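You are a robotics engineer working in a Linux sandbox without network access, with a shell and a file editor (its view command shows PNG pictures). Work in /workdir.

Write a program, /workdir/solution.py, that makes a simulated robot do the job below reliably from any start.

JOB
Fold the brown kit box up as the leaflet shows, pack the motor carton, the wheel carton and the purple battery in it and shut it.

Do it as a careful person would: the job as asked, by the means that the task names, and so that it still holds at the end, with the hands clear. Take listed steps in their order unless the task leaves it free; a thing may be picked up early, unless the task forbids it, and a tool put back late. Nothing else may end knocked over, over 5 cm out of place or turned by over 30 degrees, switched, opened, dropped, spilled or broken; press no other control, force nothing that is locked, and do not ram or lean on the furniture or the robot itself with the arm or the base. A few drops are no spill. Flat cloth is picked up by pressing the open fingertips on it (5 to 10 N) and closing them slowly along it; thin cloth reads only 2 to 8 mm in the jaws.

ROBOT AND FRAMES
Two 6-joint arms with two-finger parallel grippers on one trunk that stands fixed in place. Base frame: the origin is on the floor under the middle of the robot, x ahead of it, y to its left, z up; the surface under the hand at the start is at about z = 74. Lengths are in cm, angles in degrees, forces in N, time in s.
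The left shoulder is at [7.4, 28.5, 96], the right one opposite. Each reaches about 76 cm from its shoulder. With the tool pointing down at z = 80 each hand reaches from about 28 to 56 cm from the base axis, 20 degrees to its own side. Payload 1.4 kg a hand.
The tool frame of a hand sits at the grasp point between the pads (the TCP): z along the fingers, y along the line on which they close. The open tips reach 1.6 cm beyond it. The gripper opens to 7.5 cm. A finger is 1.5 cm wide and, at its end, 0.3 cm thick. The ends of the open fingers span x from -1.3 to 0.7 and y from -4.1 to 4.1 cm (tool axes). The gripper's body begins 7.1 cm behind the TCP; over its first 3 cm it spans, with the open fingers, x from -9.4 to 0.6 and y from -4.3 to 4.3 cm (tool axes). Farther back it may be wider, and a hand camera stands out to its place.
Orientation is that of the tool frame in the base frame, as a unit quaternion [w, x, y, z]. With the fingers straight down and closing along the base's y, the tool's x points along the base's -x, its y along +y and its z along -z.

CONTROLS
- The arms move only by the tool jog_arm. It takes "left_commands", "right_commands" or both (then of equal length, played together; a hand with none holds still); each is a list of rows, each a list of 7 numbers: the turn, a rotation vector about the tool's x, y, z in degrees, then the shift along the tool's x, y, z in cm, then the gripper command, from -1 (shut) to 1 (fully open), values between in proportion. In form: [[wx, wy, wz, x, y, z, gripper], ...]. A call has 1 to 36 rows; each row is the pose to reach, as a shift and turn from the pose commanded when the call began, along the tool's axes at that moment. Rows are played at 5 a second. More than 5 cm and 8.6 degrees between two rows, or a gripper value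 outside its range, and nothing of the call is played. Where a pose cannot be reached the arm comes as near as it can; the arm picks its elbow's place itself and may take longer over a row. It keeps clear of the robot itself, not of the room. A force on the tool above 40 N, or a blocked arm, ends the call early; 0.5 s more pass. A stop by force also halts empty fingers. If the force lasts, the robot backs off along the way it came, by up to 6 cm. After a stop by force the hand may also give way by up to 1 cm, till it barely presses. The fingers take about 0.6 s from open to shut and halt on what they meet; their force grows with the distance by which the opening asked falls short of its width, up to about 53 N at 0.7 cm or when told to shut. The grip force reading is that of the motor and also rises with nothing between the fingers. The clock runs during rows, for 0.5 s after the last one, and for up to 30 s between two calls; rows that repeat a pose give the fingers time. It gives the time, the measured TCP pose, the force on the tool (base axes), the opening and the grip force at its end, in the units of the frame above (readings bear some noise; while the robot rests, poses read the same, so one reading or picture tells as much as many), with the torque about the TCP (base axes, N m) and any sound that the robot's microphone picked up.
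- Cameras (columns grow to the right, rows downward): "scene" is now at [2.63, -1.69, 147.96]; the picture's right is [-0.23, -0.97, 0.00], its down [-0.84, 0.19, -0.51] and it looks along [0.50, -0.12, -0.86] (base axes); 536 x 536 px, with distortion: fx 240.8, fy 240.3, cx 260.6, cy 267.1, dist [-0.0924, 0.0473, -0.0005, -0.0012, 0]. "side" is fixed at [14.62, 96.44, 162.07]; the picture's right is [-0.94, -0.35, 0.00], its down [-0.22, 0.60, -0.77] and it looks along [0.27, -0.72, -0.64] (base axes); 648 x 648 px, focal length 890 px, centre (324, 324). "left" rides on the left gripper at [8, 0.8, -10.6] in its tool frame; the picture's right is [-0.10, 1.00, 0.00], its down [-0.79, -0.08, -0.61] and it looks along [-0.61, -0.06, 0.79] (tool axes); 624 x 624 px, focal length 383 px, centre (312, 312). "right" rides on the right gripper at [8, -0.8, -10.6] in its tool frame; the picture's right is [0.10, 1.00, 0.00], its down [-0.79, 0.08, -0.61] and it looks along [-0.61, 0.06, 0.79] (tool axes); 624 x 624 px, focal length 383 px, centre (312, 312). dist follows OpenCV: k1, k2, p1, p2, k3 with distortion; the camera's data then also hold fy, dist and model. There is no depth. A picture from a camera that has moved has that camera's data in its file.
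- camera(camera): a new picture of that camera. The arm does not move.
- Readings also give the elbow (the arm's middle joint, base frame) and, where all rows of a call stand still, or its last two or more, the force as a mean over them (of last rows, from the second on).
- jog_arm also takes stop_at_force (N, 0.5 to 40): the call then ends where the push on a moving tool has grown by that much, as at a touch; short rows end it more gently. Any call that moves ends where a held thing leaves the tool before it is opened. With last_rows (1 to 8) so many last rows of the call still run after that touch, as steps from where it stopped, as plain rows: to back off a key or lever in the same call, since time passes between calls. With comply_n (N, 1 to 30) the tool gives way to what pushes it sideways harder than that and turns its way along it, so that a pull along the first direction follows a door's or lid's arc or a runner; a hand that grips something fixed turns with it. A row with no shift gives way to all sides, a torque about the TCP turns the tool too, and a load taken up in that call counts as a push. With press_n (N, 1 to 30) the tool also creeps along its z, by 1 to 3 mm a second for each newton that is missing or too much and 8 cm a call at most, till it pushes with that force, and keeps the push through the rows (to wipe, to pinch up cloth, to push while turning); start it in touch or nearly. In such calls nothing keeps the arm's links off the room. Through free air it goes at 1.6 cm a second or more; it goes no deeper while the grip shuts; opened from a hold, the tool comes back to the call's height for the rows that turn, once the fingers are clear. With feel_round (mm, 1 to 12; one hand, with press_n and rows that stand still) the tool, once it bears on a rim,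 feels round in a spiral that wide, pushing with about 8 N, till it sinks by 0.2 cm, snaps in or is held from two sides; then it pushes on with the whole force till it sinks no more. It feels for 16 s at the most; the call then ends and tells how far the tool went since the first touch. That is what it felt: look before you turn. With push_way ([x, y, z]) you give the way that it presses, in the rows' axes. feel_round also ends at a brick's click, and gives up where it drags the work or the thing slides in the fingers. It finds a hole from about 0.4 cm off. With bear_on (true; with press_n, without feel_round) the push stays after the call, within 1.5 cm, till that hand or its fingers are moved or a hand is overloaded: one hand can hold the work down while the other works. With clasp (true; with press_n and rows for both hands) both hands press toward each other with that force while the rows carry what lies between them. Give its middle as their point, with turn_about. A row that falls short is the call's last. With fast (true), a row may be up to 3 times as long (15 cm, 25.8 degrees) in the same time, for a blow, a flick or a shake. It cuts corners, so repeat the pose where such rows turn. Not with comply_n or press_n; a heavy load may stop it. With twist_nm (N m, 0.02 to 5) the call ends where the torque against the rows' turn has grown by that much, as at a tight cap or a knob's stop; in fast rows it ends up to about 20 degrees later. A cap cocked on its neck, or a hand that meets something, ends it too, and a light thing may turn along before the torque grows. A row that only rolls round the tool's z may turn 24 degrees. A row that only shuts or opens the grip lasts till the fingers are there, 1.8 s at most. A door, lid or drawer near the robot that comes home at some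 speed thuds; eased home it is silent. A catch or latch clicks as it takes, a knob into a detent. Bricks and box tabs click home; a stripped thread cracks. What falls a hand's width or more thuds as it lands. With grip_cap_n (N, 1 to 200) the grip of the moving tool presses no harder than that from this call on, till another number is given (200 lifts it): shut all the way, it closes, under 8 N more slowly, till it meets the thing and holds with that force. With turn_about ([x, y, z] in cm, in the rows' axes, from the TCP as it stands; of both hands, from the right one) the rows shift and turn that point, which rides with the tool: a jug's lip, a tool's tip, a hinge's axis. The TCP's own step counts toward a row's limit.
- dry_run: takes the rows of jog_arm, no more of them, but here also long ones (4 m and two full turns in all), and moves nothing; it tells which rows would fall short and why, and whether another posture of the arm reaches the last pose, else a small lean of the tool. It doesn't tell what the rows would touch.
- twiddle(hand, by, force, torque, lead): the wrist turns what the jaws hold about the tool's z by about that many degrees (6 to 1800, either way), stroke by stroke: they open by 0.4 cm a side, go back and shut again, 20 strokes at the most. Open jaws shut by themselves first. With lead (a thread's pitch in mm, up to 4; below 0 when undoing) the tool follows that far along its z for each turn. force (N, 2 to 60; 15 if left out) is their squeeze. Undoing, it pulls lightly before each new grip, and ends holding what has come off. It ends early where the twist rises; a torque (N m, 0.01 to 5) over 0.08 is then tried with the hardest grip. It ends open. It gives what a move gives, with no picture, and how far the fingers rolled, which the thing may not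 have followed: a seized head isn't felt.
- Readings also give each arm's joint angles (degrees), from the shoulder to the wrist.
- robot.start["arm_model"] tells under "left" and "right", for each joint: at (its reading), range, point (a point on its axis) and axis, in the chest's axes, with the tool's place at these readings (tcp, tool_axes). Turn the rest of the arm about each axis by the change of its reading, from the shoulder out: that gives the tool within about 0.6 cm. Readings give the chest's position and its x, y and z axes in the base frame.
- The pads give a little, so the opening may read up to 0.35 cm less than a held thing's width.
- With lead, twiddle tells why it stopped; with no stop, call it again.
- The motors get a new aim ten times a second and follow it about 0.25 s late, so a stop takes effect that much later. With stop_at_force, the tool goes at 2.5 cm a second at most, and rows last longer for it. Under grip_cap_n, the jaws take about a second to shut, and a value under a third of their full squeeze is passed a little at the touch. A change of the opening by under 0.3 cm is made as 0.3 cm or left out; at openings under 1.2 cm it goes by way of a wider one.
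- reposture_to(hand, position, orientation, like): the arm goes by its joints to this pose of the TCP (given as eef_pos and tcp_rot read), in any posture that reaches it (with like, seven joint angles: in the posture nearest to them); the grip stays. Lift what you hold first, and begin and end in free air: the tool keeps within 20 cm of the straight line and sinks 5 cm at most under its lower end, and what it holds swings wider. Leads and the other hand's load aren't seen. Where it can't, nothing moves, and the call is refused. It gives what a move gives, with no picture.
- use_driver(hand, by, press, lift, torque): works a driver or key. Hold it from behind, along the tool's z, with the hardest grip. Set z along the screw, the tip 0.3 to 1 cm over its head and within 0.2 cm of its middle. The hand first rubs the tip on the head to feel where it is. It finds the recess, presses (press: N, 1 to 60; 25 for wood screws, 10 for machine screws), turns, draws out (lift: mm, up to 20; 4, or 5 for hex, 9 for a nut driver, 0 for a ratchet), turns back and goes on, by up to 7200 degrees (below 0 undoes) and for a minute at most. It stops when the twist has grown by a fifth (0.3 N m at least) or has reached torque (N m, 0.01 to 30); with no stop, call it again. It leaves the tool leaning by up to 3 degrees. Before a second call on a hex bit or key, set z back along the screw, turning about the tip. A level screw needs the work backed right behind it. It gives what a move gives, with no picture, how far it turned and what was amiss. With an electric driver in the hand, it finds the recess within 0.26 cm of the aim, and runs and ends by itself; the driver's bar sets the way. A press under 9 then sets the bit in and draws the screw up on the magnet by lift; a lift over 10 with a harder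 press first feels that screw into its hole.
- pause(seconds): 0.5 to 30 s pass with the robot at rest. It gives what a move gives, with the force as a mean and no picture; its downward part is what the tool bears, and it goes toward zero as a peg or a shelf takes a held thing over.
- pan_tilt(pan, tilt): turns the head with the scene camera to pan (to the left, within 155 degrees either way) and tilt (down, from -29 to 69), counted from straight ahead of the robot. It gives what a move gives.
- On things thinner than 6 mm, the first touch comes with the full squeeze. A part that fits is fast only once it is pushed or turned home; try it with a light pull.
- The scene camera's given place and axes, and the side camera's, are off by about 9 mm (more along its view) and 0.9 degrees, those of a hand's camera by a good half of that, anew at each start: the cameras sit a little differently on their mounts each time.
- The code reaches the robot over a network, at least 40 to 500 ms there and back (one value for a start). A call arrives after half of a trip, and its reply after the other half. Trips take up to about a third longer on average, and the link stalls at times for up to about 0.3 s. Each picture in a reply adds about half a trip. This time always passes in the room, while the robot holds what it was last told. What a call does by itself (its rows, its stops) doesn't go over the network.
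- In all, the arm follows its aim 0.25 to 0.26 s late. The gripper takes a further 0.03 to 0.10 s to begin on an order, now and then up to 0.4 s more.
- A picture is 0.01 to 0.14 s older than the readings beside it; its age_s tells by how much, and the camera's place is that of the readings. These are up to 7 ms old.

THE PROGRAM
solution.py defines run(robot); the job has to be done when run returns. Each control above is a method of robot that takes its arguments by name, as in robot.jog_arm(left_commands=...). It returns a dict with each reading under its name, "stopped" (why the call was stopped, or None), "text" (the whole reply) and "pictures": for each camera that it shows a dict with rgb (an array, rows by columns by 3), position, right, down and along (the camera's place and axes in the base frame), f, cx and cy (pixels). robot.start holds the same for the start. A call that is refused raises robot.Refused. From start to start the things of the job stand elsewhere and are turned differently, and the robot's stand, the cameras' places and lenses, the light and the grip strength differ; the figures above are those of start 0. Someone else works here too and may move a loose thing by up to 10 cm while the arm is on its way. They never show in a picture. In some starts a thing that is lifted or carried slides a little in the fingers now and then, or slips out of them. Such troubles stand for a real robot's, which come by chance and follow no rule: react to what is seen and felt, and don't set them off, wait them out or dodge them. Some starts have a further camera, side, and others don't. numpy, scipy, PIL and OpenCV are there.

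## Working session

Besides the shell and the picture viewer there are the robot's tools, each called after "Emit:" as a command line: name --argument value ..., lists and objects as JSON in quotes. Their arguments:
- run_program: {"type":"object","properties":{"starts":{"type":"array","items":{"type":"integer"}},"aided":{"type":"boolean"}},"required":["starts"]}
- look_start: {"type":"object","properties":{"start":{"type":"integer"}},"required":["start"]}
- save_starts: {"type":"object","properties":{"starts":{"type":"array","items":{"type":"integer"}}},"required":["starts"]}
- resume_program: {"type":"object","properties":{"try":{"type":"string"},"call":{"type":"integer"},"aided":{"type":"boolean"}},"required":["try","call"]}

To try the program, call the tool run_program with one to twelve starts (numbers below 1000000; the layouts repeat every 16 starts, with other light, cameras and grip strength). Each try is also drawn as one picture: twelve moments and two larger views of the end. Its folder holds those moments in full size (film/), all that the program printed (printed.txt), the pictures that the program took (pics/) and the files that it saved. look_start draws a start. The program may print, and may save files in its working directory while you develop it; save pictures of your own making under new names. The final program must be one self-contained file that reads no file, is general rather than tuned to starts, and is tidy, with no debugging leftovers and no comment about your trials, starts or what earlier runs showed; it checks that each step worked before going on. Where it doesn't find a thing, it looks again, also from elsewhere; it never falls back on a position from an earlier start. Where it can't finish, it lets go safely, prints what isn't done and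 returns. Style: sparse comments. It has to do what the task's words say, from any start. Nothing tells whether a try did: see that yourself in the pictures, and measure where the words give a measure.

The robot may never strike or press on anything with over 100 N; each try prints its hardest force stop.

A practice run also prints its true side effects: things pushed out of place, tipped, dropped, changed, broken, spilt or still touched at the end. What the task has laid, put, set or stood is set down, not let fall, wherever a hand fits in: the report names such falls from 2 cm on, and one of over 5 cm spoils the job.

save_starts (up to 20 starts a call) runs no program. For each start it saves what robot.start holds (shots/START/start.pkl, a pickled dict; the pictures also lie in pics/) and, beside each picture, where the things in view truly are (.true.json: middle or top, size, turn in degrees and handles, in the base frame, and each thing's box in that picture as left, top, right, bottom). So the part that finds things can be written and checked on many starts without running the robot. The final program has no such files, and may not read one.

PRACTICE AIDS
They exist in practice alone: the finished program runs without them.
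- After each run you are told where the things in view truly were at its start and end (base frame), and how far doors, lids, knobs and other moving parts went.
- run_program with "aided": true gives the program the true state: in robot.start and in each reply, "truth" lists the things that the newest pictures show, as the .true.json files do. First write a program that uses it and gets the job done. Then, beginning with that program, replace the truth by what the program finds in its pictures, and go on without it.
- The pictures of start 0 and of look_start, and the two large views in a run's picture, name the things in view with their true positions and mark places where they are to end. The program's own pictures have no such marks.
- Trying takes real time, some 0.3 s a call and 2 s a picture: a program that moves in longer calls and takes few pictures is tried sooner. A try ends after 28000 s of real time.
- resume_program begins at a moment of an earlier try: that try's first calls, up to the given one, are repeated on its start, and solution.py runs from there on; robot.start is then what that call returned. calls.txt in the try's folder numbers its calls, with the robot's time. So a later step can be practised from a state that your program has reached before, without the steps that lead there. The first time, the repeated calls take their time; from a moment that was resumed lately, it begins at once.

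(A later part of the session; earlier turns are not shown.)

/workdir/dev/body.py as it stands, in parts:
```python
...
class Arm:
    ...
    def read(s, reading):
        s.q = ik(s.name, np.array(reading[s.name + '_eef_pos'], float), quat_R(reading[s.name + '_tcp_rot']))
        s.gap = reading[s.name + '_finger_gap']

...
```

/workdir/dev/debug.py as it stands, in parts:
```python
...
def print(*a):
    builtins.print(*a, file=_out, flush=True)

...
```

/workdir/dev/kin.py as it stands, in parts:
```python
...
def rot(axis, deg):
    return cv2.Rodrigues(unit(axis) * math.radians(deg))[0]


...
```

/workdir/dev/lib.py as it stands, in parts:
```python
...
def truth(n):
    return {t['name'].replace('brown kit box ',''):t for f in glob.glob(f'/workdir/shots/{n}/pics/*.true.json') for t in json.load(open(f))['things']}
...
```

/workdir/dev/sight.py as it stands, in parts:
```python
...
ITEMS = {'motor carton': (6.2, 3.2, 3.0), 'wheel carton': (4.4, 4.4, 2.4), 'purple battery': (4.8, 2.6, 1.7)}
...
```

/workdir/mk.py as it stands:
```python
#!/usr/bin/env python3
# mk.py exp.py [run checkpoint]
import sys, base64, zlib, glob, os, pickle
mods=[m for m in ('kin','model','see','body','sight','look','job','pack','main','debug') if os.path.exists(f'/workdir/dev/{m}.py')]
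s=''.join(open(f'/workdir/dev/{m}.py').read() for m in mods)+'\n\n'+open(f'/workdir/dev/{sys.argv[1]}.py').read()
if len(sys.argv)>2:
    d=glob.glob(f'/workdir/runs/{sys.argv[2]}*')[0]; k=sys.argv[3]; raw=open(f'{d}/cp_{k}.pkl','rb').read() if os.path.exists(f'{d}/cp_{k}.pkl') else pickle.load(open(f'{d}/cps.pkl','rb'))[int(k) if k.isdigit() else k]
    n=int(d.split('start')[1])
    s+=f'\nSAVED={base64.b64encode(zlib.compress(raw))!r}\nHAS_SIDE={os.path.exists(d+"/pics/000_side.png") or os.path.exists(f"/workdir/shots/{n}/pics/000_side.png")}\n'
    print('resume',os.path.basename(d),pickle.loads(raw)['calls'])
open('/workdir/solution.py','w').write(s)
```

```bash
cd /workdir; cat dev/kin.py | head -60; cat dev/model.py dev/see.py
```

```text
import itertools
import math
import re

import cv2
import numpy as np
from scipy.fft import fft2, ifft2
from scipy.optimize import least_squares
from scipy.spatial.transform import Rotation as Rot

X, Y, Z = np.eye(3)
DOWN = np.diag([-1.0, 1.0, -1.0])
HANDS = ('left', 'right')
SIDE = {'left': 1.0, 'right': -1.0}
LIMITS = np.array([[-148, 173], [-88, 118], [2, 175], [-88, 88], [2, 178], [-118, 118]], float)
V = lambda *a: np.array(a, float)


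def quat_R(q):
    return Rot.from_quat([q[1], q[2], q[3], q[0]]).as_matrix()


def R_quat(R):
    q = Rot.from_matrix(R).as_quat()
    return [float(v) for v in (q[3], q[0], q[1], q[2])]


def unit(v):
    v = np.asarray(v, float)
    return v / np.linalg.norm(v)


def rot(axis, deg):
    return cv2.Rodrigues(unit(axis) * math.radians(deg))[0]


def rotvec(R):
    return np.degrees(Rot.from_matrix(R).as_rotvec())


TOOL0 = np.array([[0, 0, 1.0], [0, 1, 0], [-1, 0, 0]])


def fk(h, q, links=False):
    s = SIDE[h]
    R1 = rot(Z, -s * q[0])
    sh = V(6, 30 * s, 96) + R1 @ V(2, 0, 0)
    el = sh + R1 @ rot(Y, q[1]) @ V(0, 0, 26.4)
    R3 = R1 @ rot(Y, q[1] + q[2] - 90)
    j4 = el + R3 @ V(24.5, 0, 6)
    R4 = R3 @ rot(Y, q[3])
    w = j4 + R4 @ V(7.4, 0, 0)
    R = R4 @ rot(Z, s * (q[4] - 90)) @ rot(X, -s * q[5]) @ TOOL0
    p = w + R @ V(4.4, 0, 16.63)
    return (p, R, (sh, el, j4, w, R4)) if links else (p, R)


def ik(h, p, R):
    s = SIDE[h]
    w = p - R @ V(4.4, 0, 16.63) - V(6, 30 * s, 96)

# The kit box in its own frame: u across, v towards the lid, w up, from the middle of the floor's underside.
CARD = 0.3


def _panels():
    both = lambda half: half + [(-u, v) for u, v in half[::-1]]
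    P = {
        'floor': (None, None, both([(9.15, -8.65), (9.15, 8.62)])),
        'front wall': ('floor', (0, -8.65, 0, -1), both([(9.22, -13.45), (9.22, -8.65)])),
        'wall top': ('front wall', (0, -13.45, 0, -1), both([(8.85, -14.15), (8.85, -13.45)])),
        'inner wall': ('wall top', (0, -14.15, 0, -1), both([(3.2, -18.6), (3.4, -19.0), (6.6, -19.0), (6.8, -18.6), (8.6, -18.6), (8.8, -14.15)])),
        'back wall': ('floor', (0, 8.62, 0, 1), both([(9.15, 8.62), (9.15, 13.5)])),
        'lid': ('back wall', (0, 13.5, 0, 1), both([(8.7, 13.5), (8.7, 29.75)])),
        'lid flap': ('lid', (0, 29.75, 0, 1), both([(8.2, 29.75), (7.0, 33.7)])),
    }
    for name, s in (('left', -1), ('right', 1)):
        m = lambda pts: [(s * u, v) for u, v in pts][::s]
        P[name + ' side'] = ('floor', (s * 9.15, 0, s, 0), m([(9.15, -8.3), (13.95, -8.3), (13.95, 8.33), (9.15, 8.33)]))
        P[name + ' front ear'] = (name + ' side', (0, -8.3, 0, -1), m([(9.4, -14.2), (12.7, -14.2), (13.7, -12.3), (13.7, -8.3), (9.4, -8.3)]))
        P[name + ' back ear'] = (name + ' side', (0, 8.33, 0, 1), m([(9.4, 8.33), (13.7, 8.33), (13.7, 12.0), (12.7, 13.8), (9.4, 13.8)]))
        P[name + ' lid wing'] = ('lid', (s * 8.7, 0, s, 0), m([(8.7, 14.1), (9.8, 14.5), (11.4, 16.15), (12.65, 18.4), (12.65, 27.5), (8.7, 29.0)]))
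    return {n: (p, h, np.array(q, float)) for n, (p, h, q) in P.items()}


PANELS = _panels()
NAMES = list(PANELS)
SLOTS = [np.array([(s * 3.15, -8.25), (s * 3.15, -7.72), (s * 6.85, -7.72), (s * 6.85, -8.25)][::s]) for s in (-1, 1)]


def frames(angles):
    """For each panel the turn and shift that take it from the flat blank to its place. Angles may be arrays."""
    F = {'floor': (np.eye(3), np.zeros(3))}
    for n, (parent, hinge, _) in PANELS.items():
        if parent:
            R, t = F[parent]
            u, v, du, dv = hinge
            at, K = V(u, v, CARD / 2), np.array([[0, 0, -du], [0, 0, -dv], [du, dv, 0]])
            a = np.radians(angles.get(n, 0.0))[..., None, None]
            H = np.eye(3) + np.sin(a) * K + (1 - np.cos(a)) * (K @ K)
            F[n] = R @ H, t + (R @ (at - H @ at)[..., None])[..., 0]
    return F


def _sites(step=1.3):
    """Short pieces of the cut edges and creases: panel, middle, half length as a vector, and the child for a crease."""
    out = []
    for k, (n, (parent, hinge, poly)) in enumerate(PANELS.items()):
        for ring in [poly] + (SLOTS if n == 'floor' else []):
            for a, b in zip(ring, np.roll(ring, -1, 0)):
                length = np.linalg.norm(b - a)
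                count = max(1, round(length / step))
                for i in range(count if length > 0.8 else 0):
                    mid = a + (b - a) * (i + 0.5) / count
                    on = [c for c, (p, h, _) in PANELS.items() if n in (c, p) and h and abs((mid - h[:2]) @ h[2:]) < 0.01]
                    if n not in on:
                        out.append((k, *mid, CARD / 2, *((b - a) / count / 2), 0, NAMES.index(on[0]) if on else -1))
    out = np.array(out)
    return out[:, 0].astype(int), out[:, 1:4], out[:, 4:7], out[:, 7].astype(int)


SITE_PANEL, SITE_AT, SITE_HALF, SITE_CHILD = _sites()


def inside(poly, q):
    a, b = poly[:, None], np.roll(poly, -1, 0)[:, None]
    with np.errstate(divide='ignore', invalid='ignore'):
        cross = ((a[..., 1] > q[:, 1]) != (b[..., 1] > q[:, 1])) & (
            q[:, 0] < a[..., 0] + (q[:, 1] - a[..., 1]) * (b[..., 0] - a[..., 0]) / (b[..., 1] - a[..., 1]))
    return cross.sum(0) % 2 == 1


def hidden(F, eye, P, slack=0.5):
    """Which of the points P some panel hides from the eye."""
    out, far = False, np.linalg.norm(P - eye, axis=-1)
    for n, (R, t) in F.items():
        e, q = np.broadcast_arrays((eye - t)[..., None, :] @ R, (P - t[..., None, :]) @ R)
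        with np.errstate(divide='ignore', invalid='ignore'):
            s = (CARD / 2 - e[..., 2]) / (q[..., 2] - e[..., 2])
        cut = (s > 0) & ((1 - s) * far > slack) & (abs(q[..., 2] - CARD / 2) > 0.2)
        if cut.any():
            cut[cut] = inside(PANELS[n][2], e[cut][:, :2] + (q[cut] - e[cut])[:, :2] * s[cut][:, None])
        out = out | cut
    return out

class View:
    """A picture with its camera; R holds the camera's right, down and along as columns."""
    def __init__(s, pic):
        s.rgb = pic['rgb']
        s.p, s.R = np.array(pic['position'], float), np.array([pic['right'], pic['down'], pic['along']], float).T
        s.K = np.array([[pic['f'], 0, pic['cx']], [0, pic.get('fy', pic['f']), pic['cy']], [0, 0, 1]], float)
        if 'dist' in pic:
            s.rgb = cv2.undistort(s.rgb, s.K, np.array(pic['dist'], float))
        c = cv2.GaussianBlur(s.rgb.astype(np.float32), (0, 0), 0.6)
        s.grey = np.log(c[..., :2].mean(2) + 10)
        s.free = np.ones(s.grey.shape, np.uint8)

    def project(s, P, pose=None):
        p, R = pose or (s.p, s.R)
        q = (P - p) @ R
        return q[..., :2] / np.maximum(q[..., 2:], 1e-3) * s.K.diagonal()[:2] + s.K[:2, 2]

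    def ground(s, uv, z):
        d = np.concatenate([(uv - s.K[:2, 2]) / s.K.diagonal()[:2], np.ones_like(uv[..., :1])], -1) @ s.R.T
        return s.p + d * (z - s.p[2]) / d[..., 2:]

    def sample(s, image, uv):
        flat = uv.reshape(len(uv), -1, 2).astype(np.float32)
        return cv2.remap(image, flat, None, cv2.INTER_LINEAR, borderMode=cv2.BORDER_CONSTANT).reshape(uv.shape[:-1])


def placed(angles):
    F = frames(angles)
    R = np.array([F[n][0] for n in NAMES])[SITE_PANEL]
    t = np.array([F[n][1] for n in NAMES])[SITE_PANEL]
    return F, R, np.einsum('nij,nj->ni', R, SITE_AT) + t


class Edges:
    """How well the picture shows each piece of edge, at offsets across its expected place."""
    def __init__(s, view, pose, angles, reach, which=None):
        eye = pose[0]
        F, R, P = placed(angles)
        half, up = np.einsum('nij,nj->ni', R, SITE_HALF), R[:, :, 2]
        out = np.cross(half, up)
        out /= np.linalg.norm(out, axis=1, keepdims=True)
        look = eye - P
        face = np.sign((look * up).sum(1))
        crease = SITE_CHILD >= 0
        bend = np.array([angles.get(n, 0.0) for n in NAMES])[SITE_CHILD] * crease
        shows = ~crease & ((look * out).sum(1) > 0)
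        s.lift = np.where(shows, 0, face * CARD / 2)[:, None] * up
        s.lift -= (crease * face * CARD / 2 * np.tan(np.radians(np.clip(bend, 0, 100)) / 2))[:, None] * out
        P = P + s.lift
        uv = view.project(P, pose)
        along = (view.project(P + half, pose) - view.project(P - half, pose)) / 2
        length = np.linalg.norm(along, axis=1)
        normal = along[:, ::-1] * [-1, 1] / (length[:, None] + 1e-6)
        across = lambda d: abs(((view.project(P + d, pose) - uv) * normal).sum(1))
        width = np.where(crease, across(0.3 * out), shows * across(CARD / 2 * up))
        ok = (((P - eye) @ pose[1][:, 2]) > 4) & (length > 1.5) & (view.sample(view.free, uv) > 0)
        ok &= ~crease | (abs((look * up).sum(1)) > 0.15 * np.linalg.norm(look, axis=1))
        if which is not None:
            ok &= which
        ok[ok] = ~hidden(F, eye, P[ok])
        s.view, s.ids = view, np.flatnonzero(ok)
        s.uv, s.normal, s.lift = uv[ok], normal[ok], s.lift[ok]
        s.offsets = np.arange(-reach, reach + 0.1, 0.5)
        if not ok.any():
            s.odds = np.zeros((0, len(s.offsets)))
            return
        pad = 16
        steps = np.arange(-reach - pad / 2, reach + pad / 2 + 0.1, 0.5)
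        grid = (s.uv[:, None, None] + steps[:, None, None] * s.normal[:, None, None]
                + np.linspace(-0.85, 0.85, 9)[:, None] * along[ok][:, None, None])
        grey, seen = view.sample(view.grey, grid).mean(2), view.sample(view.free, grid).min(2) > 0
        rows, mid = np.arange(len(grey))[:, None], np.arange(len(s.offsets)) + pad
        at = lambda k: grey[rows, mid + k]
        flank = np.clip(np.round(2 * width[ok] + 3), 4, pad).astype(int)[:, None]
        core = np.clip(np.round(width[ok]), 1, 4).astype(int)[:, None]
        line = np.minimum(at(flank), at(-flank)) - (at(core) + at(0) + at(-core)) / 3
        step = abs(at(2) + at(3) - at(-2) - at(-3) - 0.3 * (at(8) - at(-8))) / 2
        flat = (crease & (bend < 20))[ok, None]
        sure = (shows & (width > 0.6))[ok, None]
        strength = np.where(flat, line / 0.018, np.where(sure, np.maximum(line / 0.05, np.minimum(step / 0.04, 0.8)),
                                                         np.maximum(line / 0.05, step / 0.025)))
        strength = np.maximum(strength, 0)
        odds = 0.05 + strength ** 2 / (1 + strength ** 2) * (1 + 0.15 * np.minimum(strength, 6))
        valid = seen[rows, mid] & seen[rows, mid + flank] & seen[rows, mid - flank]
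        s.odds = np.where(valid, odds, 0.2)

    def shift(s, pose, P):
        return ((s.view.project(P[s.ids] + s.lift, pose) - s.uv) * s.normal).sum(1)

    def match(s, shift, sigma):
        """The likely offset of each piece near the given one, and its weight."""
        near = np.exp(-0.5 * ((s.offsets - shift[:, None]) / sigma) ** 2)
        w = near * s.odds ** 2
        total = w.sum(1) + 1e-9
        level = total / (near.sum(1) + 1e-9)
        return (w * s.offsets).sum(1) / total, level / (level + 0.1)

    def score(s, shift):
        k = np.clip(np.round((shift - s.offsets[0]) * 2), 0, len(s.offsets) - 1).astype(int)
        return np.log(s.odds[np.arange(len(k)), k] / 0.2)


def refine(views, state, x0, spread, sigmas=(6, 4, 3, 2, 1.5, 1), which=None):
    """Fits x to the edges in the views; state(x) gives each camera's pose in the box's frame, and the angles."""
    x = np.array(x0, float)
    for sigma in sigmas:
        poses, angles = state(x)
        edges = [Edges(v, p, angles, np.ceil(3 * sigma + 2), which) for v, p in zip(views, poses)]

        def shifts(x):
            poses, angles = state(x)
            P = placed(angles)[2]
            return [e.shift(p, P) for e, p in zip(edges, poses)]
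        zero = np.concatenate(shifts(x))
        J = np.array([np.concatenate(shifts(x + 0.01 * d)) - zero for d in np.eye(len(x))]).T / 0.01
        cuts, dx = np.cumsum([len(e.ids) for e in edges])[:-1], np.zeros(len(x))
        for _ in range(8):
            now = np.split(J @ dx, cuts)
            aim, w = map(np.concatenate, zip(*[e.match(d, sigma) for e, d in zip(edges, now)]))
            w = w / (1.0 + 0.3 * sigma ** 2)
            info = J.T @ (J * w[:, None])
            new = np.linalg.solve(info + np.diag(spread ** -2.0), J.T @ (w * aim) + (x0 - x) / spread ** 2)
            dx += 1.5 * (new - dx)
        x += dx
    scores = [e.score(d) for e, d in zip(edges, np.split(J @ dx, cuts))]
    return x, info, edges, scores


def cardish(view):
    """Leaves out of the view what is not coloured like card or wood."""
    c = cv2.GaussianBlur(view.rgb.astype(np.float32), (0, 0), 1.5)
    warm = (c[..., 0] - c[..., 2]) / (c[..., 0] + 8)
    other = cv2.morphologyEx((warm < 0.3).astype(np.uint8), cv2.MORPH_OPEN, np.ones((7, 7)))
    view.free = 1 - cv2.dilate(other, np.ones((7, 7)))
    return view


def search(view, middle, reach, yaws, scale, count=4):
    """The likeliest places (x, y, yaw) of the flat blank within reach of middle."""
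    n = cv2.getOptimalDFTSize(int(2 * (reach + 36) * scale))
    axis = (np.arange(n) - n // 2) / scale
    P = np.stack([*np.meshgrid(middle[0] + axis, middle[1] + axis), np.full((n, n), middle[2] + CARD)], -1)
    uv = view.project(P)
    seen = cv2.erode(view.sample(view.free, uv) * ((P - view.p) @ view.R[:, 2] > 3), np.ones((5, 5)))
    g = cv2.GaussianBlur(view.sample(cv2.GaussianBlur(view.grey, (0, 0), 0.1 + scale / 4), uv), (0, 0), 0.3 * scale)
    xx, yy, xy = (cv2.Sobel(g, -1, *d, ksize=3) for d in ((2, 0), (0, 2), (1, 1)))
    lines = (xx - yy + 2j * xy) * (xx + yy > 0) * seen
    lines /= abs(lines) + 4 * np.median(abs(lines[lines != 0])) if lines.any() else 1
    spectrum = fft2(lines.astype(np.complex64))
    at = np.concatenate([SITE_AT + t * SITE_HALF for t in (-0.75, -0.25, 0.25, 0.75)]) @ [1, 1j, 0]
    way = np.tile(SITE_HALF @ [1, 1j, 0], 4)
    near = abs(axis) <= reach
    found = []
    for yaw in yaws:
        turn = np.exp(1j * np.radians(yaw))
        q, pattern = at * turn * scale, np.zeros((n, n), np.complex64)
        np.add.at(pattern, (np.round(q.imag).astype(int), np.round(q.real).astype(int)), -(way * turn) ** 2 / abs(way))
        fit = ifft2(spectrum * fft2(pattern).conj()).real[near][:, near]
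        i, j = np.unravel_index(fit.argmax(), fit.shape)
        found.append((fit[i, j], middle[0] + axis[near][j], middle[1] + axis[near][i], yaw))
    best = []
    for _, *x in sorted(found, reverse=True):
        if all((abs(np.subtract(x, b)) > (2, 2, 3)).any() for b in best):
            best.append(np.array(x))
    return best[:count]
```

```bash
cd /workdir; cat dev/look.py tmp/ev.py tmp/sub.py; ./mk.py e54; python3 dev/mock.py 9; cat tmp/out.txt | cut -c1-200 | head -40
```

```text
WAYS = 12


def line_maps(view, tolerances):
    """Per tolerance in pixels and per direction, the log odds that an edge of the model belongs at each pixel."""
    g = cv2.GaussianBlur(view.grey, (0, 0), 0.9)
    gx, gy, xx, xy, yy = (cv2.Sobel(g, -1, *d, ksize=3) for d in ((1, 0), (0, 1), (2, 0), (1, 1), (0, 2)))
    free, maps = view.free.astype(np.float32), []
    blur = lambda a, sigma: cv2.blur(cv2.blur(a, (int(1.2 * sigma) * 2 + 1,) * 2), (int(1.2 * sigma) * 2 + 1,) * 2)
    mean = lambda a, sigma: blur(a * free, sigma) / (blur(free, sigma) + 1e-3)
    u, v = np.mgrid[-9:10, -9:10][::-1]
    for way in np.arange(WAYS) * np.pi / WAYS:
        c, s = math.cos(way), math.sin(way)
        kernel = np.exp(-0.5 * ((u * c + v * s) / view.stroke) ** 2 - 0.5 * ((v * c - u * s) / 0.5) ** 2).astype(np.float32)
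        along = lambda a: cv2.filter2D(a, -1, kernel / kernel.sum())
        strength = np.hypot(along(c * gy - s * gx) / 2, np.maximum(along(s * s * xx - 2 * s * c * xy + c * c * yy), 0) * 1.5)
        strength = np.maximum(strength - 0.7 * np.hypot(along(c * gx + s * gy) / 2, 0), 0)
        odds = 1 - 1 / (1 + (strength / TUNE['level']) ** 3)
        usual = mean(odds, 16) + TUNE['floor']
        maps.append([np.log(TUNE['miss'] + mean(odds, t) / usual) * free for t in tolerances])
    return np.array(maps).swapaxes(0, 1)


TUNE = dict(level=0.05, floor=0.08, miss=0.45)


def lookup(view, maps, ends):
    """What the maps give for pieces of edge, from their two ends in the camera's frame."""
    a, b = (q[..., :2] / np.maximum(q[..., 2:], 1) * view.K.diagonal()[:2].astype(q.dtype) for q in ends)
    d, at = b - a, ((a + b) / 2 + view.K[:2, 2] + 0.5).astype(int)
    way = np.round(np.arctan2(d[..., 1], d[..., 0]) * (WAYS / np.pi)).astype(int) % WAYS
    within = ((at >= 0) & (at < maps.shape[:0:-1])).all(-1)
    at *= within[..., None]
    return maps[way, at[..., 1], at[..., 0]] * within * np.minimum(np.hypot(d[..., 0], d[..., 1]) / 11, 1)


def pieces(angles):
    """The panels' frames, and the middle and half length of each piece of edge."""
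    F, middles, halves = frames(angles), [], []
    shape = np.broadcast_shapes(*map(np.shape, angles.values()))
    for k, (R, t) in enumerate(F.values()):
        R = np.broadcast_to(R, shape + (3, 3)).swapaxes(-1, -2)
        middles.append(SITE_AT[SITE_PANEL == k] @ R + t[..., None, :])
        halves.append(SITE_HALF[SITE_PANEL == k] @ R)
    return F, np.concatenate(middles, -2), np.concatenate(halves, -2)


def rate(views, poses, angles, level):
    """How well the views show the box with these angles, which may be arrays of guesses."""
    F, P, half = pieces(angles)
    return sum((lookup(v, v.maps[level], [(P + s * half - p) @ R for s in (-1, 1)]) * ~hidden(F, p, P)).sum(-1) for v, (p, R) in zip(views, poses))


def sweep(views, box, reach, step, turns, level, count=1):
    """The likeliest places of the box around its present one."""
    F, P, half = pieces(box.angles)
    axis = np.arange(-reach, reach + 0.01, step)
    shifts = np.array(list(itertools.product(axis, axis, [0])))
    fits = np.zeros((len(turns), len(shifts)))
    for view in views:
        shown = np.flatnonzero(~hidden(F, box.local(view.p), P))[::1 + (len(shifts) > 200)]
        for fit, turn in zip(fits, turns):
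            b = box.moved(*(box.place + (0, 0, turn)), box.tilt)
            ends = [((P[shown] + s * half[shown]) @ b.R.T + b.o - view.p) @ view.R for s in (-1, 1)]
            fit += lookup(view, view.maps[level], [q.astype(np.float32) + (shifts @ view.R).astype(np.float32)[:, None] for q in ends]).sum(1)
    places = (box.place + shifts + np.reshape(turns, (-1, 1, 1)) * Z).reshape(-1, 3)
    fits, best = fits.ravel(), []
    for _ in range(count):
        best.append(places[fits.argmax()])
        fits[(abs(places - best[-1]) < (2.5, 2.5, 7)).all(1)] = -np.inf
    return best


RANGES = {'side': (0, 126), 'ear': (-60, 126), 'front wall': (0, 91), 'wall top': (0, 91), 'inner wall': (0, 101),
          'back wall': (-36, 91), 'lid': (-6, 97), 'flap': (-20, 121), 'wing': (-10, 121)}
RANGES = {n: next(r for k, r in RANGES.items() if n.endswith(k)) for n in NAMES[1:]}


def seen_from(views, box):
    return [(box.local(v.p), box.R.T @ v.R) for v in views]


def bend(views, box, expected, level):
    """Tries each crease over its whole range, and chained ones in pairs; an angle that is not expected has to show clearly."""
    poses = seen_from(views, box)
    loose = [n for n in expected]
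    pairs = [(a, b) for a, b in (('back wall', 'lid'), ('front wall', 'wall top')) if a in loose and b in loose]
    for names in pairs + [(n,) for n in loose]:
        axes = [np.r_[np.arange(*RANGES[n], 4 if len(names) == 1 else 7), box.angles[n]] for n in names]
        if len(names) == 2:
            axes = [a[np.abs(a[:, None] - expected[n]).min(1) < 43] for a, n in zip(axes, names)]
        guesses = dict(zip(names, (g.ravel() for g in np.meshgrid(*axes))))
        fit = rate(views, poses, {**box.angles, **guesses}, level)
        for n, a in guesses.items():
            fit -= TUNE['doubt'] * np.log1p((np.abs(a[:, None] - expected[n]).min(1) / 8) ** 2)
        box.angles.update({n: a[fit.argmax()] for n, a in guesses.items()})


TUNE.update(doubt=1.0)


def polish(views, box, loose, sigmas):
    """Fits place and angles to the edges, allowing for small errors in the cameras' poses. Returns the scores and those errors."""
    n = 3 + len(loose)

    def state(x):
        b = box.moved(*x[:3], box.tilt)
        return ([(p + d[:3], R @ turned(d[3:])) for (p, R), d in zip(seen_from(views, b), x[n:].reshape(-1, 6))],
                {**box.angles, **dict(zip(loose, x[3:]))})
    x = np.r_[box.place, [box.angles[k] for k in loose], np.zeros(6 * len(views))]
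    spread = np.concatenate([(1, 1, 3), [6] * len(loose), *[np.repeat(v.error, 3) for v in views]])
    x, info, _, scores = refine(views, state, x, spread, sigmas)
    box.move(*x[:3], box.tilt)
    box.angles.update(zip(loose, x[3:]))
    return scores, state(x)[0]


def perceive(views, box, expected):
    for v in views:
        v.maps = line_maps(v, v.tolerances)
    found = []
    for place in sweep(views, box, 12, 1.0, np.arange(-15, 16, 3), 0, 2):
        b = box.moved(*place, box.tilt)
        b.move(*sweep(views, b, 1.5, 0.5, np.arange(-3, 3.1, 1.5), 0)[0], box.tilt)
        bend(views, b, expected, 0)
        b.move(*sweep(views, b, 0.75, 0.25, np.arange(-2, 2.1, 1), 1)[0], box.tilt)
        bend(views, b, expected, 1)
        found.append((rate(views, seen_from(views, b), b.angles, 1), len(found), b))
    b = max(found)[2]
    rough = b.moved(*b.place, b.tilt)
    scores, poses = polish(views, b, list(expected), (4, 3, 2, 1.5, 1))
    return b, rough, scores, poses, [f[0] for f in found]
exec(open('/workdir/dev/lib.py').read())
SHORT={n:''.join(w[0] for w in n.split()).upper() for n in NAMES}; SHORT.update({'lid':'LID','lid flap':'FLAP'})
def prep(k):
    vs=[]
    for c in ('left','right','scene'):
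        v=cardish(k['views'][c]); hand=c!='scene'
        v.stroke,v.tolerances,v.error=(4,(6,3),(0.15,0.3)) if hand else (2.5,(2,1),(0.3,0.3)); vs.append(v)
    return vs
def one(K,i,show=None):
    k=K[i]; tb,A=fill(k['truth']); vs=prep(k); box=k['box']
    before=fill(K[i-1]['truth'])[1] if i else {}
    locked=box.angles['inner wall']>85 and A.get('inner wall',90)>85
    expected={n:V(box.angles[n],before.get(n,box.angles[n])) for n in NAMES[1:] if not(locked and n in LOCKED)}
    t=time.time(); b,rough,scores,poses,fs=perceive(vs,box,expected)
    err=' '.join(f'{SHORT[n]} {A[n]:.0f}>{rough.angles[n]:.0f}>{b.angles[n]:.0f}' for n in A if n in expected and abs(A[n]-b.angles[n])>4)
    print(i,k['step'][:18].ljust(18),(b.place-tb.place).round(1),np.round(fs),' '.join(f'{len(s)}/{s.mean():.1f}' for s in scores if len(s)),f'{time.time()-t:.1f}s',err,flush=True)
    if show is not None: show+= [cv2.resize(draw(v,p,b.angles),(560,560)) for v,p in zip(vs,poses)]
if __name__=='__main__':
    K=[k for k in looks(sys.argv[1]) if k['kind']=='box']; ims=[]
    for i in (map(int,sys.argv[2:]) if sys.argv[2:] else range(len(K))): one(K,i,ims)
    if sys.argv[2:]: grid(ims,3)
def sub(f,a,b,count=1):
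    f='/workdir/dev/'+f+'.py' if '/' not in f else f
    s=open(f).read(); assert a in s,(f,a); assert s.count(a)==count,(f,a,s.count(a)); open(f,'w').write(s.replace(a,b))
def cut(f,a,b,new):
    f='/workdir/dev/'+f+'.py' if '/' not in f else f
    s=open(f).read(); i=s.index(a); j=s.index(b,i+1) if b else len(s); open(f,'w').write(s[:i]+new+s[j:])
['start far side: the right hand cannot reach [27.5 29.2 80.3]\n', 'start far side: the right hand cannot reach [27.5 29.2 80.3]\n', 'start far side: the right hand cannot reach [27.5 29.2 80.3]\n'] 228
  near drag/drag:1055: arms/sent/plate/table/joint/endlag/items [21.6 20.8  0.5 12.6 10.9 -1.7  8.9]
  near drag/drag:1056: arms/sent/plate/table/joint/endlag/items [21.  21.  -0.1  5.1 43.3 -8.2 12.6]
  near drag/drag:1059: arms/sent/plate/table/joint/endlag/items [21.  20.6  0.6  5.6 53.  -1.5 14.3]
  near start far side/start_far_side:1096: arms/sent/plate/table/joint/endlag/items [  6.1   5.8  -0.2   3.4  12.1 -13.6  21.3]
  near start far side/start_far_side:1099: arms/sent/plate/table/joint/endlag/items [  9.2   6.6   0.2   3.4  19.1 -13.6  26.5]
  near start far side/start_far_side:1101: arms/sent/plate/table/joint/endlag/items [ 9.1 12.5  0.4  3.4 19.2 -2.1 26.5]
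  near start far side/start_far_side:1104: arms/sent/plate/table/joint/endlag/items [  7.4   2.4   0.2   3.4  19.1 -13.6  26.5]
  near start far side/start_far_side:1106: arms/sent/plate/table/joint/endlag/items [ 9.6 12.7  0.4  3.4 20.5 -1.7 26.5]
gauge [0. 0. 0.]
## 2 drag [34. 19.  0.]
[4 10s] dragged: box -2.0 -1.3 0.1 y15 t0 |  | l 0.1,18.0,0.4 e 0.1,-0.0,0.1 F -0,-0,-8 g 0.2/0 | r -3.9,-5.7,0.6 e 0.1,0.3,0.3 F 0,0,-8 g 0.2/0
## 8 start far side
[10 26s] landed: box -2.0 -1.3 0.1 y15 t0 |  | l 14.3,11.2,0.1 e 0.0,-0.0,0.1 F 0,0,-2 g 5.0/0
[11 31s] ear: box -2.0 -1.3 0.1 y15 t0 |  | l 13.3,10.2,4.0 e -0.0,0.0,0.0 F -0,0,0 g 5.0/0
[12 33s] again: box -2.0 -1.3 0.1 y15 t0 |  | l 14.3,11.2,0.1 e 0.0,-0.0,0.1 F 0,0,-2 g 5.0/0
[13 39s] start: box -2.0 -1.3 0.1 y15 t0 |  | l 12.8,10.4,4.3 e -0.0,-0.0,0.0 F 0,0,0 g 5.0/0
start far side: the right hand cannot reach [27.5 29.2 80.3]
## 20 start far side
[22 52s] landed: box -2.0 -1.3 0.1 y15 t0 |  | l 14.3,11.2,0.1 e 0.0,-0.0,0.1 F 0,0,-2 g 5.0/0
[23 57s] ear: box -2.0 -1.3 0.1 y15 t0 |  | l 13.3,10.2,4.0 e -0.0,0.0,0.0 F -0,0,0 g 5.0/0
[24 59s] again: box -2.0 -1.3 0.1 y15 t0 |  | l 14.3,11.2,0.1 e 0.0,-0.0,0.1 F 0,0,-2 g 5.0/0
[25 65s] start: box -2.0 -1.3 0.1 y15 t0 |  | l 12.8,10.4,4.3 e -0.0,-0.0,0.0 F 0,0,0 g 5.0/0
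start far side: the right hand cannot reach [27.5 29.2 80.3]
## 32 start far side
[34 78s] landed: box -2.0 -1.3 0.1 y15 t0 |  | l 14.3,11.2,0.1 e 0.0,-0.0,0.1 F 0,0,-2 g 5.0/0
[35 83s] ear: box -2.0 -1.3 0.1 y15 t0 |  | l 13.3,10.2,4.0 e -0.0,0.0,0.0 F -0,0,0 g 5.0/0
[36 85s] again: box -2.0 -1.3 0.1 y15 t0 |  | l 14.3,11.2,0.1 e 0.0,-0.0,0.1 F 0,0,-2 g 5.0/0
[37 91s] start: box -2.0 -1.3 0.1 y15 t0 |  | l 12.8,10.4,4.3 e -0.0,-0.0,0.0 F 0,0,0 g 5.0/0
start far side: the right hand cannot reach [27.5 29.2 80.3]
## 44 start far side
[46 104s] landed: box -2.0 -1.3 0.1 y15 t0 |  | l 14.3,11.2,0.1 e 0.0,-0.0,0.1 F 0,0,-2 g 5.0/0
[47 109s] ear: box -2.0 -1.3 0.1 y15 t0 |  | l 13.3,10.2,4.0 e -0.0,0.0,0.0 F -0,0,0 g 5.0/0
[48 110s] again: box -2.0 -1.3 0.1 y15 t0 |  | l 14.3,11.2,0.1 e 0.0,-0.0,0.1 F 0,0,-2 g 5.0/0
[49 117s] start: box -2.0 -1.3 0.1 y15 t0 |  | l 12.8,10.4,4.3 e -0.0,-0.0,0.0 F 0,0,0 g 5.0/0
start far side: the right hand cannot reach [27.5 29.2 80.3]
## 56 start far side
[58 130s] landed: box -2.0 -1.3 0.1 y15 t0 |  | l 14.3,11.2,0.1 e 0.0,-0.0,0.1 F 0,0,-2 g 5.0/0
[59 134s] ear: box -2.0 -1.3 0.1 y15 t0 |  | l 13.3,10.2,4.0 e -0.0,0.0,0.0 F -0,0,0 g 5.0/0
[60 136s] again: box -2.0 -1.3 0.1 y15 t0 |  | l 14.3,11.2,0.1 e 0.0,-0.0,0.1 F 0,0,-2 g 5.0/0
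[61 142s] start: box -2.0 -1.3 0.1 y15 t0 |  | l 12.8,10.4,4.3 e -0.0,-0.0,0.0 F 0,0,0 g 5.0/0
start far side: the right hand cannot reach [27.5 29.2 80.3]
## 68 start far side
[70 156s] landed: box -2.0 -1.3 0.1 y15 t0 |  | l 14.3,11.2,0.1 e 0.0,-0.0,0.1 F 0,0,-2 g 5.0/0
[71 160s] ear: box -2.0 -1.3 0.1 y15 t0 |  | l 13.3,10.2,4.0 e -0.0,0.0,0.0 F -0,0,0 g 5.0/0
[72 162s] again: box -2.0 -1.3 0.1 y15 t0 |  | l 14.3,11.2,0.1 e 0.0,-0.0,0.1 F 0,0,-2 g 5.0/0
[73 168s] start: box -2.0 -1.3 0.1 y15 t0 |  | l 12.8,10.4,4.3 e -0.0,-0.0,0.0 F 0,0,0 g 5.0/0
start far side: the right hand cannot reach [27.5 29.2 80.3]
## 80 start far side
```

```bash
cd /workdir; cat > tmp/l1.py <<'E'
exec(open('/workdir/dev/lib.py').read())
for n in range(16):
    T=truth(n); t=T['blue parts tray']; b=T['brown kit box']
    c=np.array([(a,b_,0) for a in (-5.75,5.75) for b_ in (-12,12)])@rot(Z,t['yaw']).T+t['centre']
    print(n,'box',np.round(b['centre'][:2]),round(b['yaw']),'tray',np.round(t['centre'][:2]),round(t['yaw']),c[np.argsort(-c[:,1])[:2],:2].round(0).tolist(),[np.round(T[k]['centre'][:2]).tolist() for k in ITEMS])
E
python3 tmp/l1.py
```

```text
0 box [48.  5.] 3 tray [ 49. -27.] 137 [[53.0, -15.0], [61.0, -22.0]] [[44.0, -33.0], [49.0, -27.0], [54.0, -22.0]]
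1 box [50. 18.] 6 tray [ 52. -15.] -68 [[61.0, -5.0], [39.0, -14.0]] [[59.0, -12.0], [52.0, -15.0], [45.0, -17.0]]
2 box [49. 17.] 1 tray [ 50. -16.] -2 [[44.0, -3.0], [56.0, -4.0]] [[50.0, -8.0], [50.0, -16.0], [49.0, -23.0]]
3 box [38. 10.] 4 tray [ 40. -28.] 6 [[45.0, -15.0], [33.0, -16.0]] [[40.0, -20.0], [40.0, -28.0], [41.0, -35.0]]
4 box [34. 10.] -9 tray [ 39. -18.] -109 [[29.0, -9.0], [52.0, -16.0]] [[46.0, -20.0], [39.0, -18.0], [32.0, -15.0]]
5 box [52.  9.] 26 tray [ 60. -19.] 78 [[49.0, -11.0], [73.0, -16.0]] [[53.0, -18.0], [60.0, -19.0], [67.0, -21.0]]
6 box [48. 14.] 9 tray [ 55. -19.] -141 [[52.0, -6.0], [43.0, -13.0]] [[60.0, -25.0], [55.0, -19.0], [50.0, -13.0]]
7 box [40.  7.] -10 tray [ 44. -33.] -38 [[46.0, -20.0], [56.0, -27.0]] [[48.0, -27.0], [44.0, -33.0], [39.0, -39.0]]
8 box [34. 10.] 4 tray [ 45. -19.] -51 [[51.0, -7.0], [58.0, -16.0]] [[51.0, -14.0], [45.0, -19.0], [40.0, -24.0]]
9 box [32. 18.] 15 tray [ 39. -17.] 19 [[41.0, -4.0], [30.0, -8.0]] [[37.0, -10.0], [39.0, -17.0], [42.0, -24.0]]
10 box [39.  8.] -8 tray [ 34. -26.] -18 [[32.0, -13.0], [43.0, -16.0]] [[36.0, -19.0], [34.0, -26.0], [31.0, -33.0]]
11 box [39.  5.] 9 tray [ 41. -22.] -87 [[53.0, -16.0], [29.0, -17.0]] [[49.0, -22.0], [41.0, -22.0], [34.0, -23.0]]
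12 box [36. 13.] 23 tray [ 40. -27.] -11 [[37.0, -14.0], [48.0, -16.0]] [[42.0, -20.0], [40.0, -27.0], [39.0, -34.0]]
13 box [31. 11.] 12 tray [ 27. -27.] 23 [[28.0, -14.0], [17.0, -18.0]] [[24.0, -20.0], [27.0, -27.0], [30.0, -34.0]]
14 box [50. 21.] 25 tray [ 51. -15.] 101 [[62.0, -7.0], [38.0, -11.0]] [[44.0, -16.0], [51.0, -15.0], [59.0, -13.0]]
15 box [44.  9.] 148 tray [ 49. -35.] -46 [[54.0, -22.0], [62.0, -30.0]] [[54.0, -30.0], [49.0, -35.0], [44.0, -40.0]]
```

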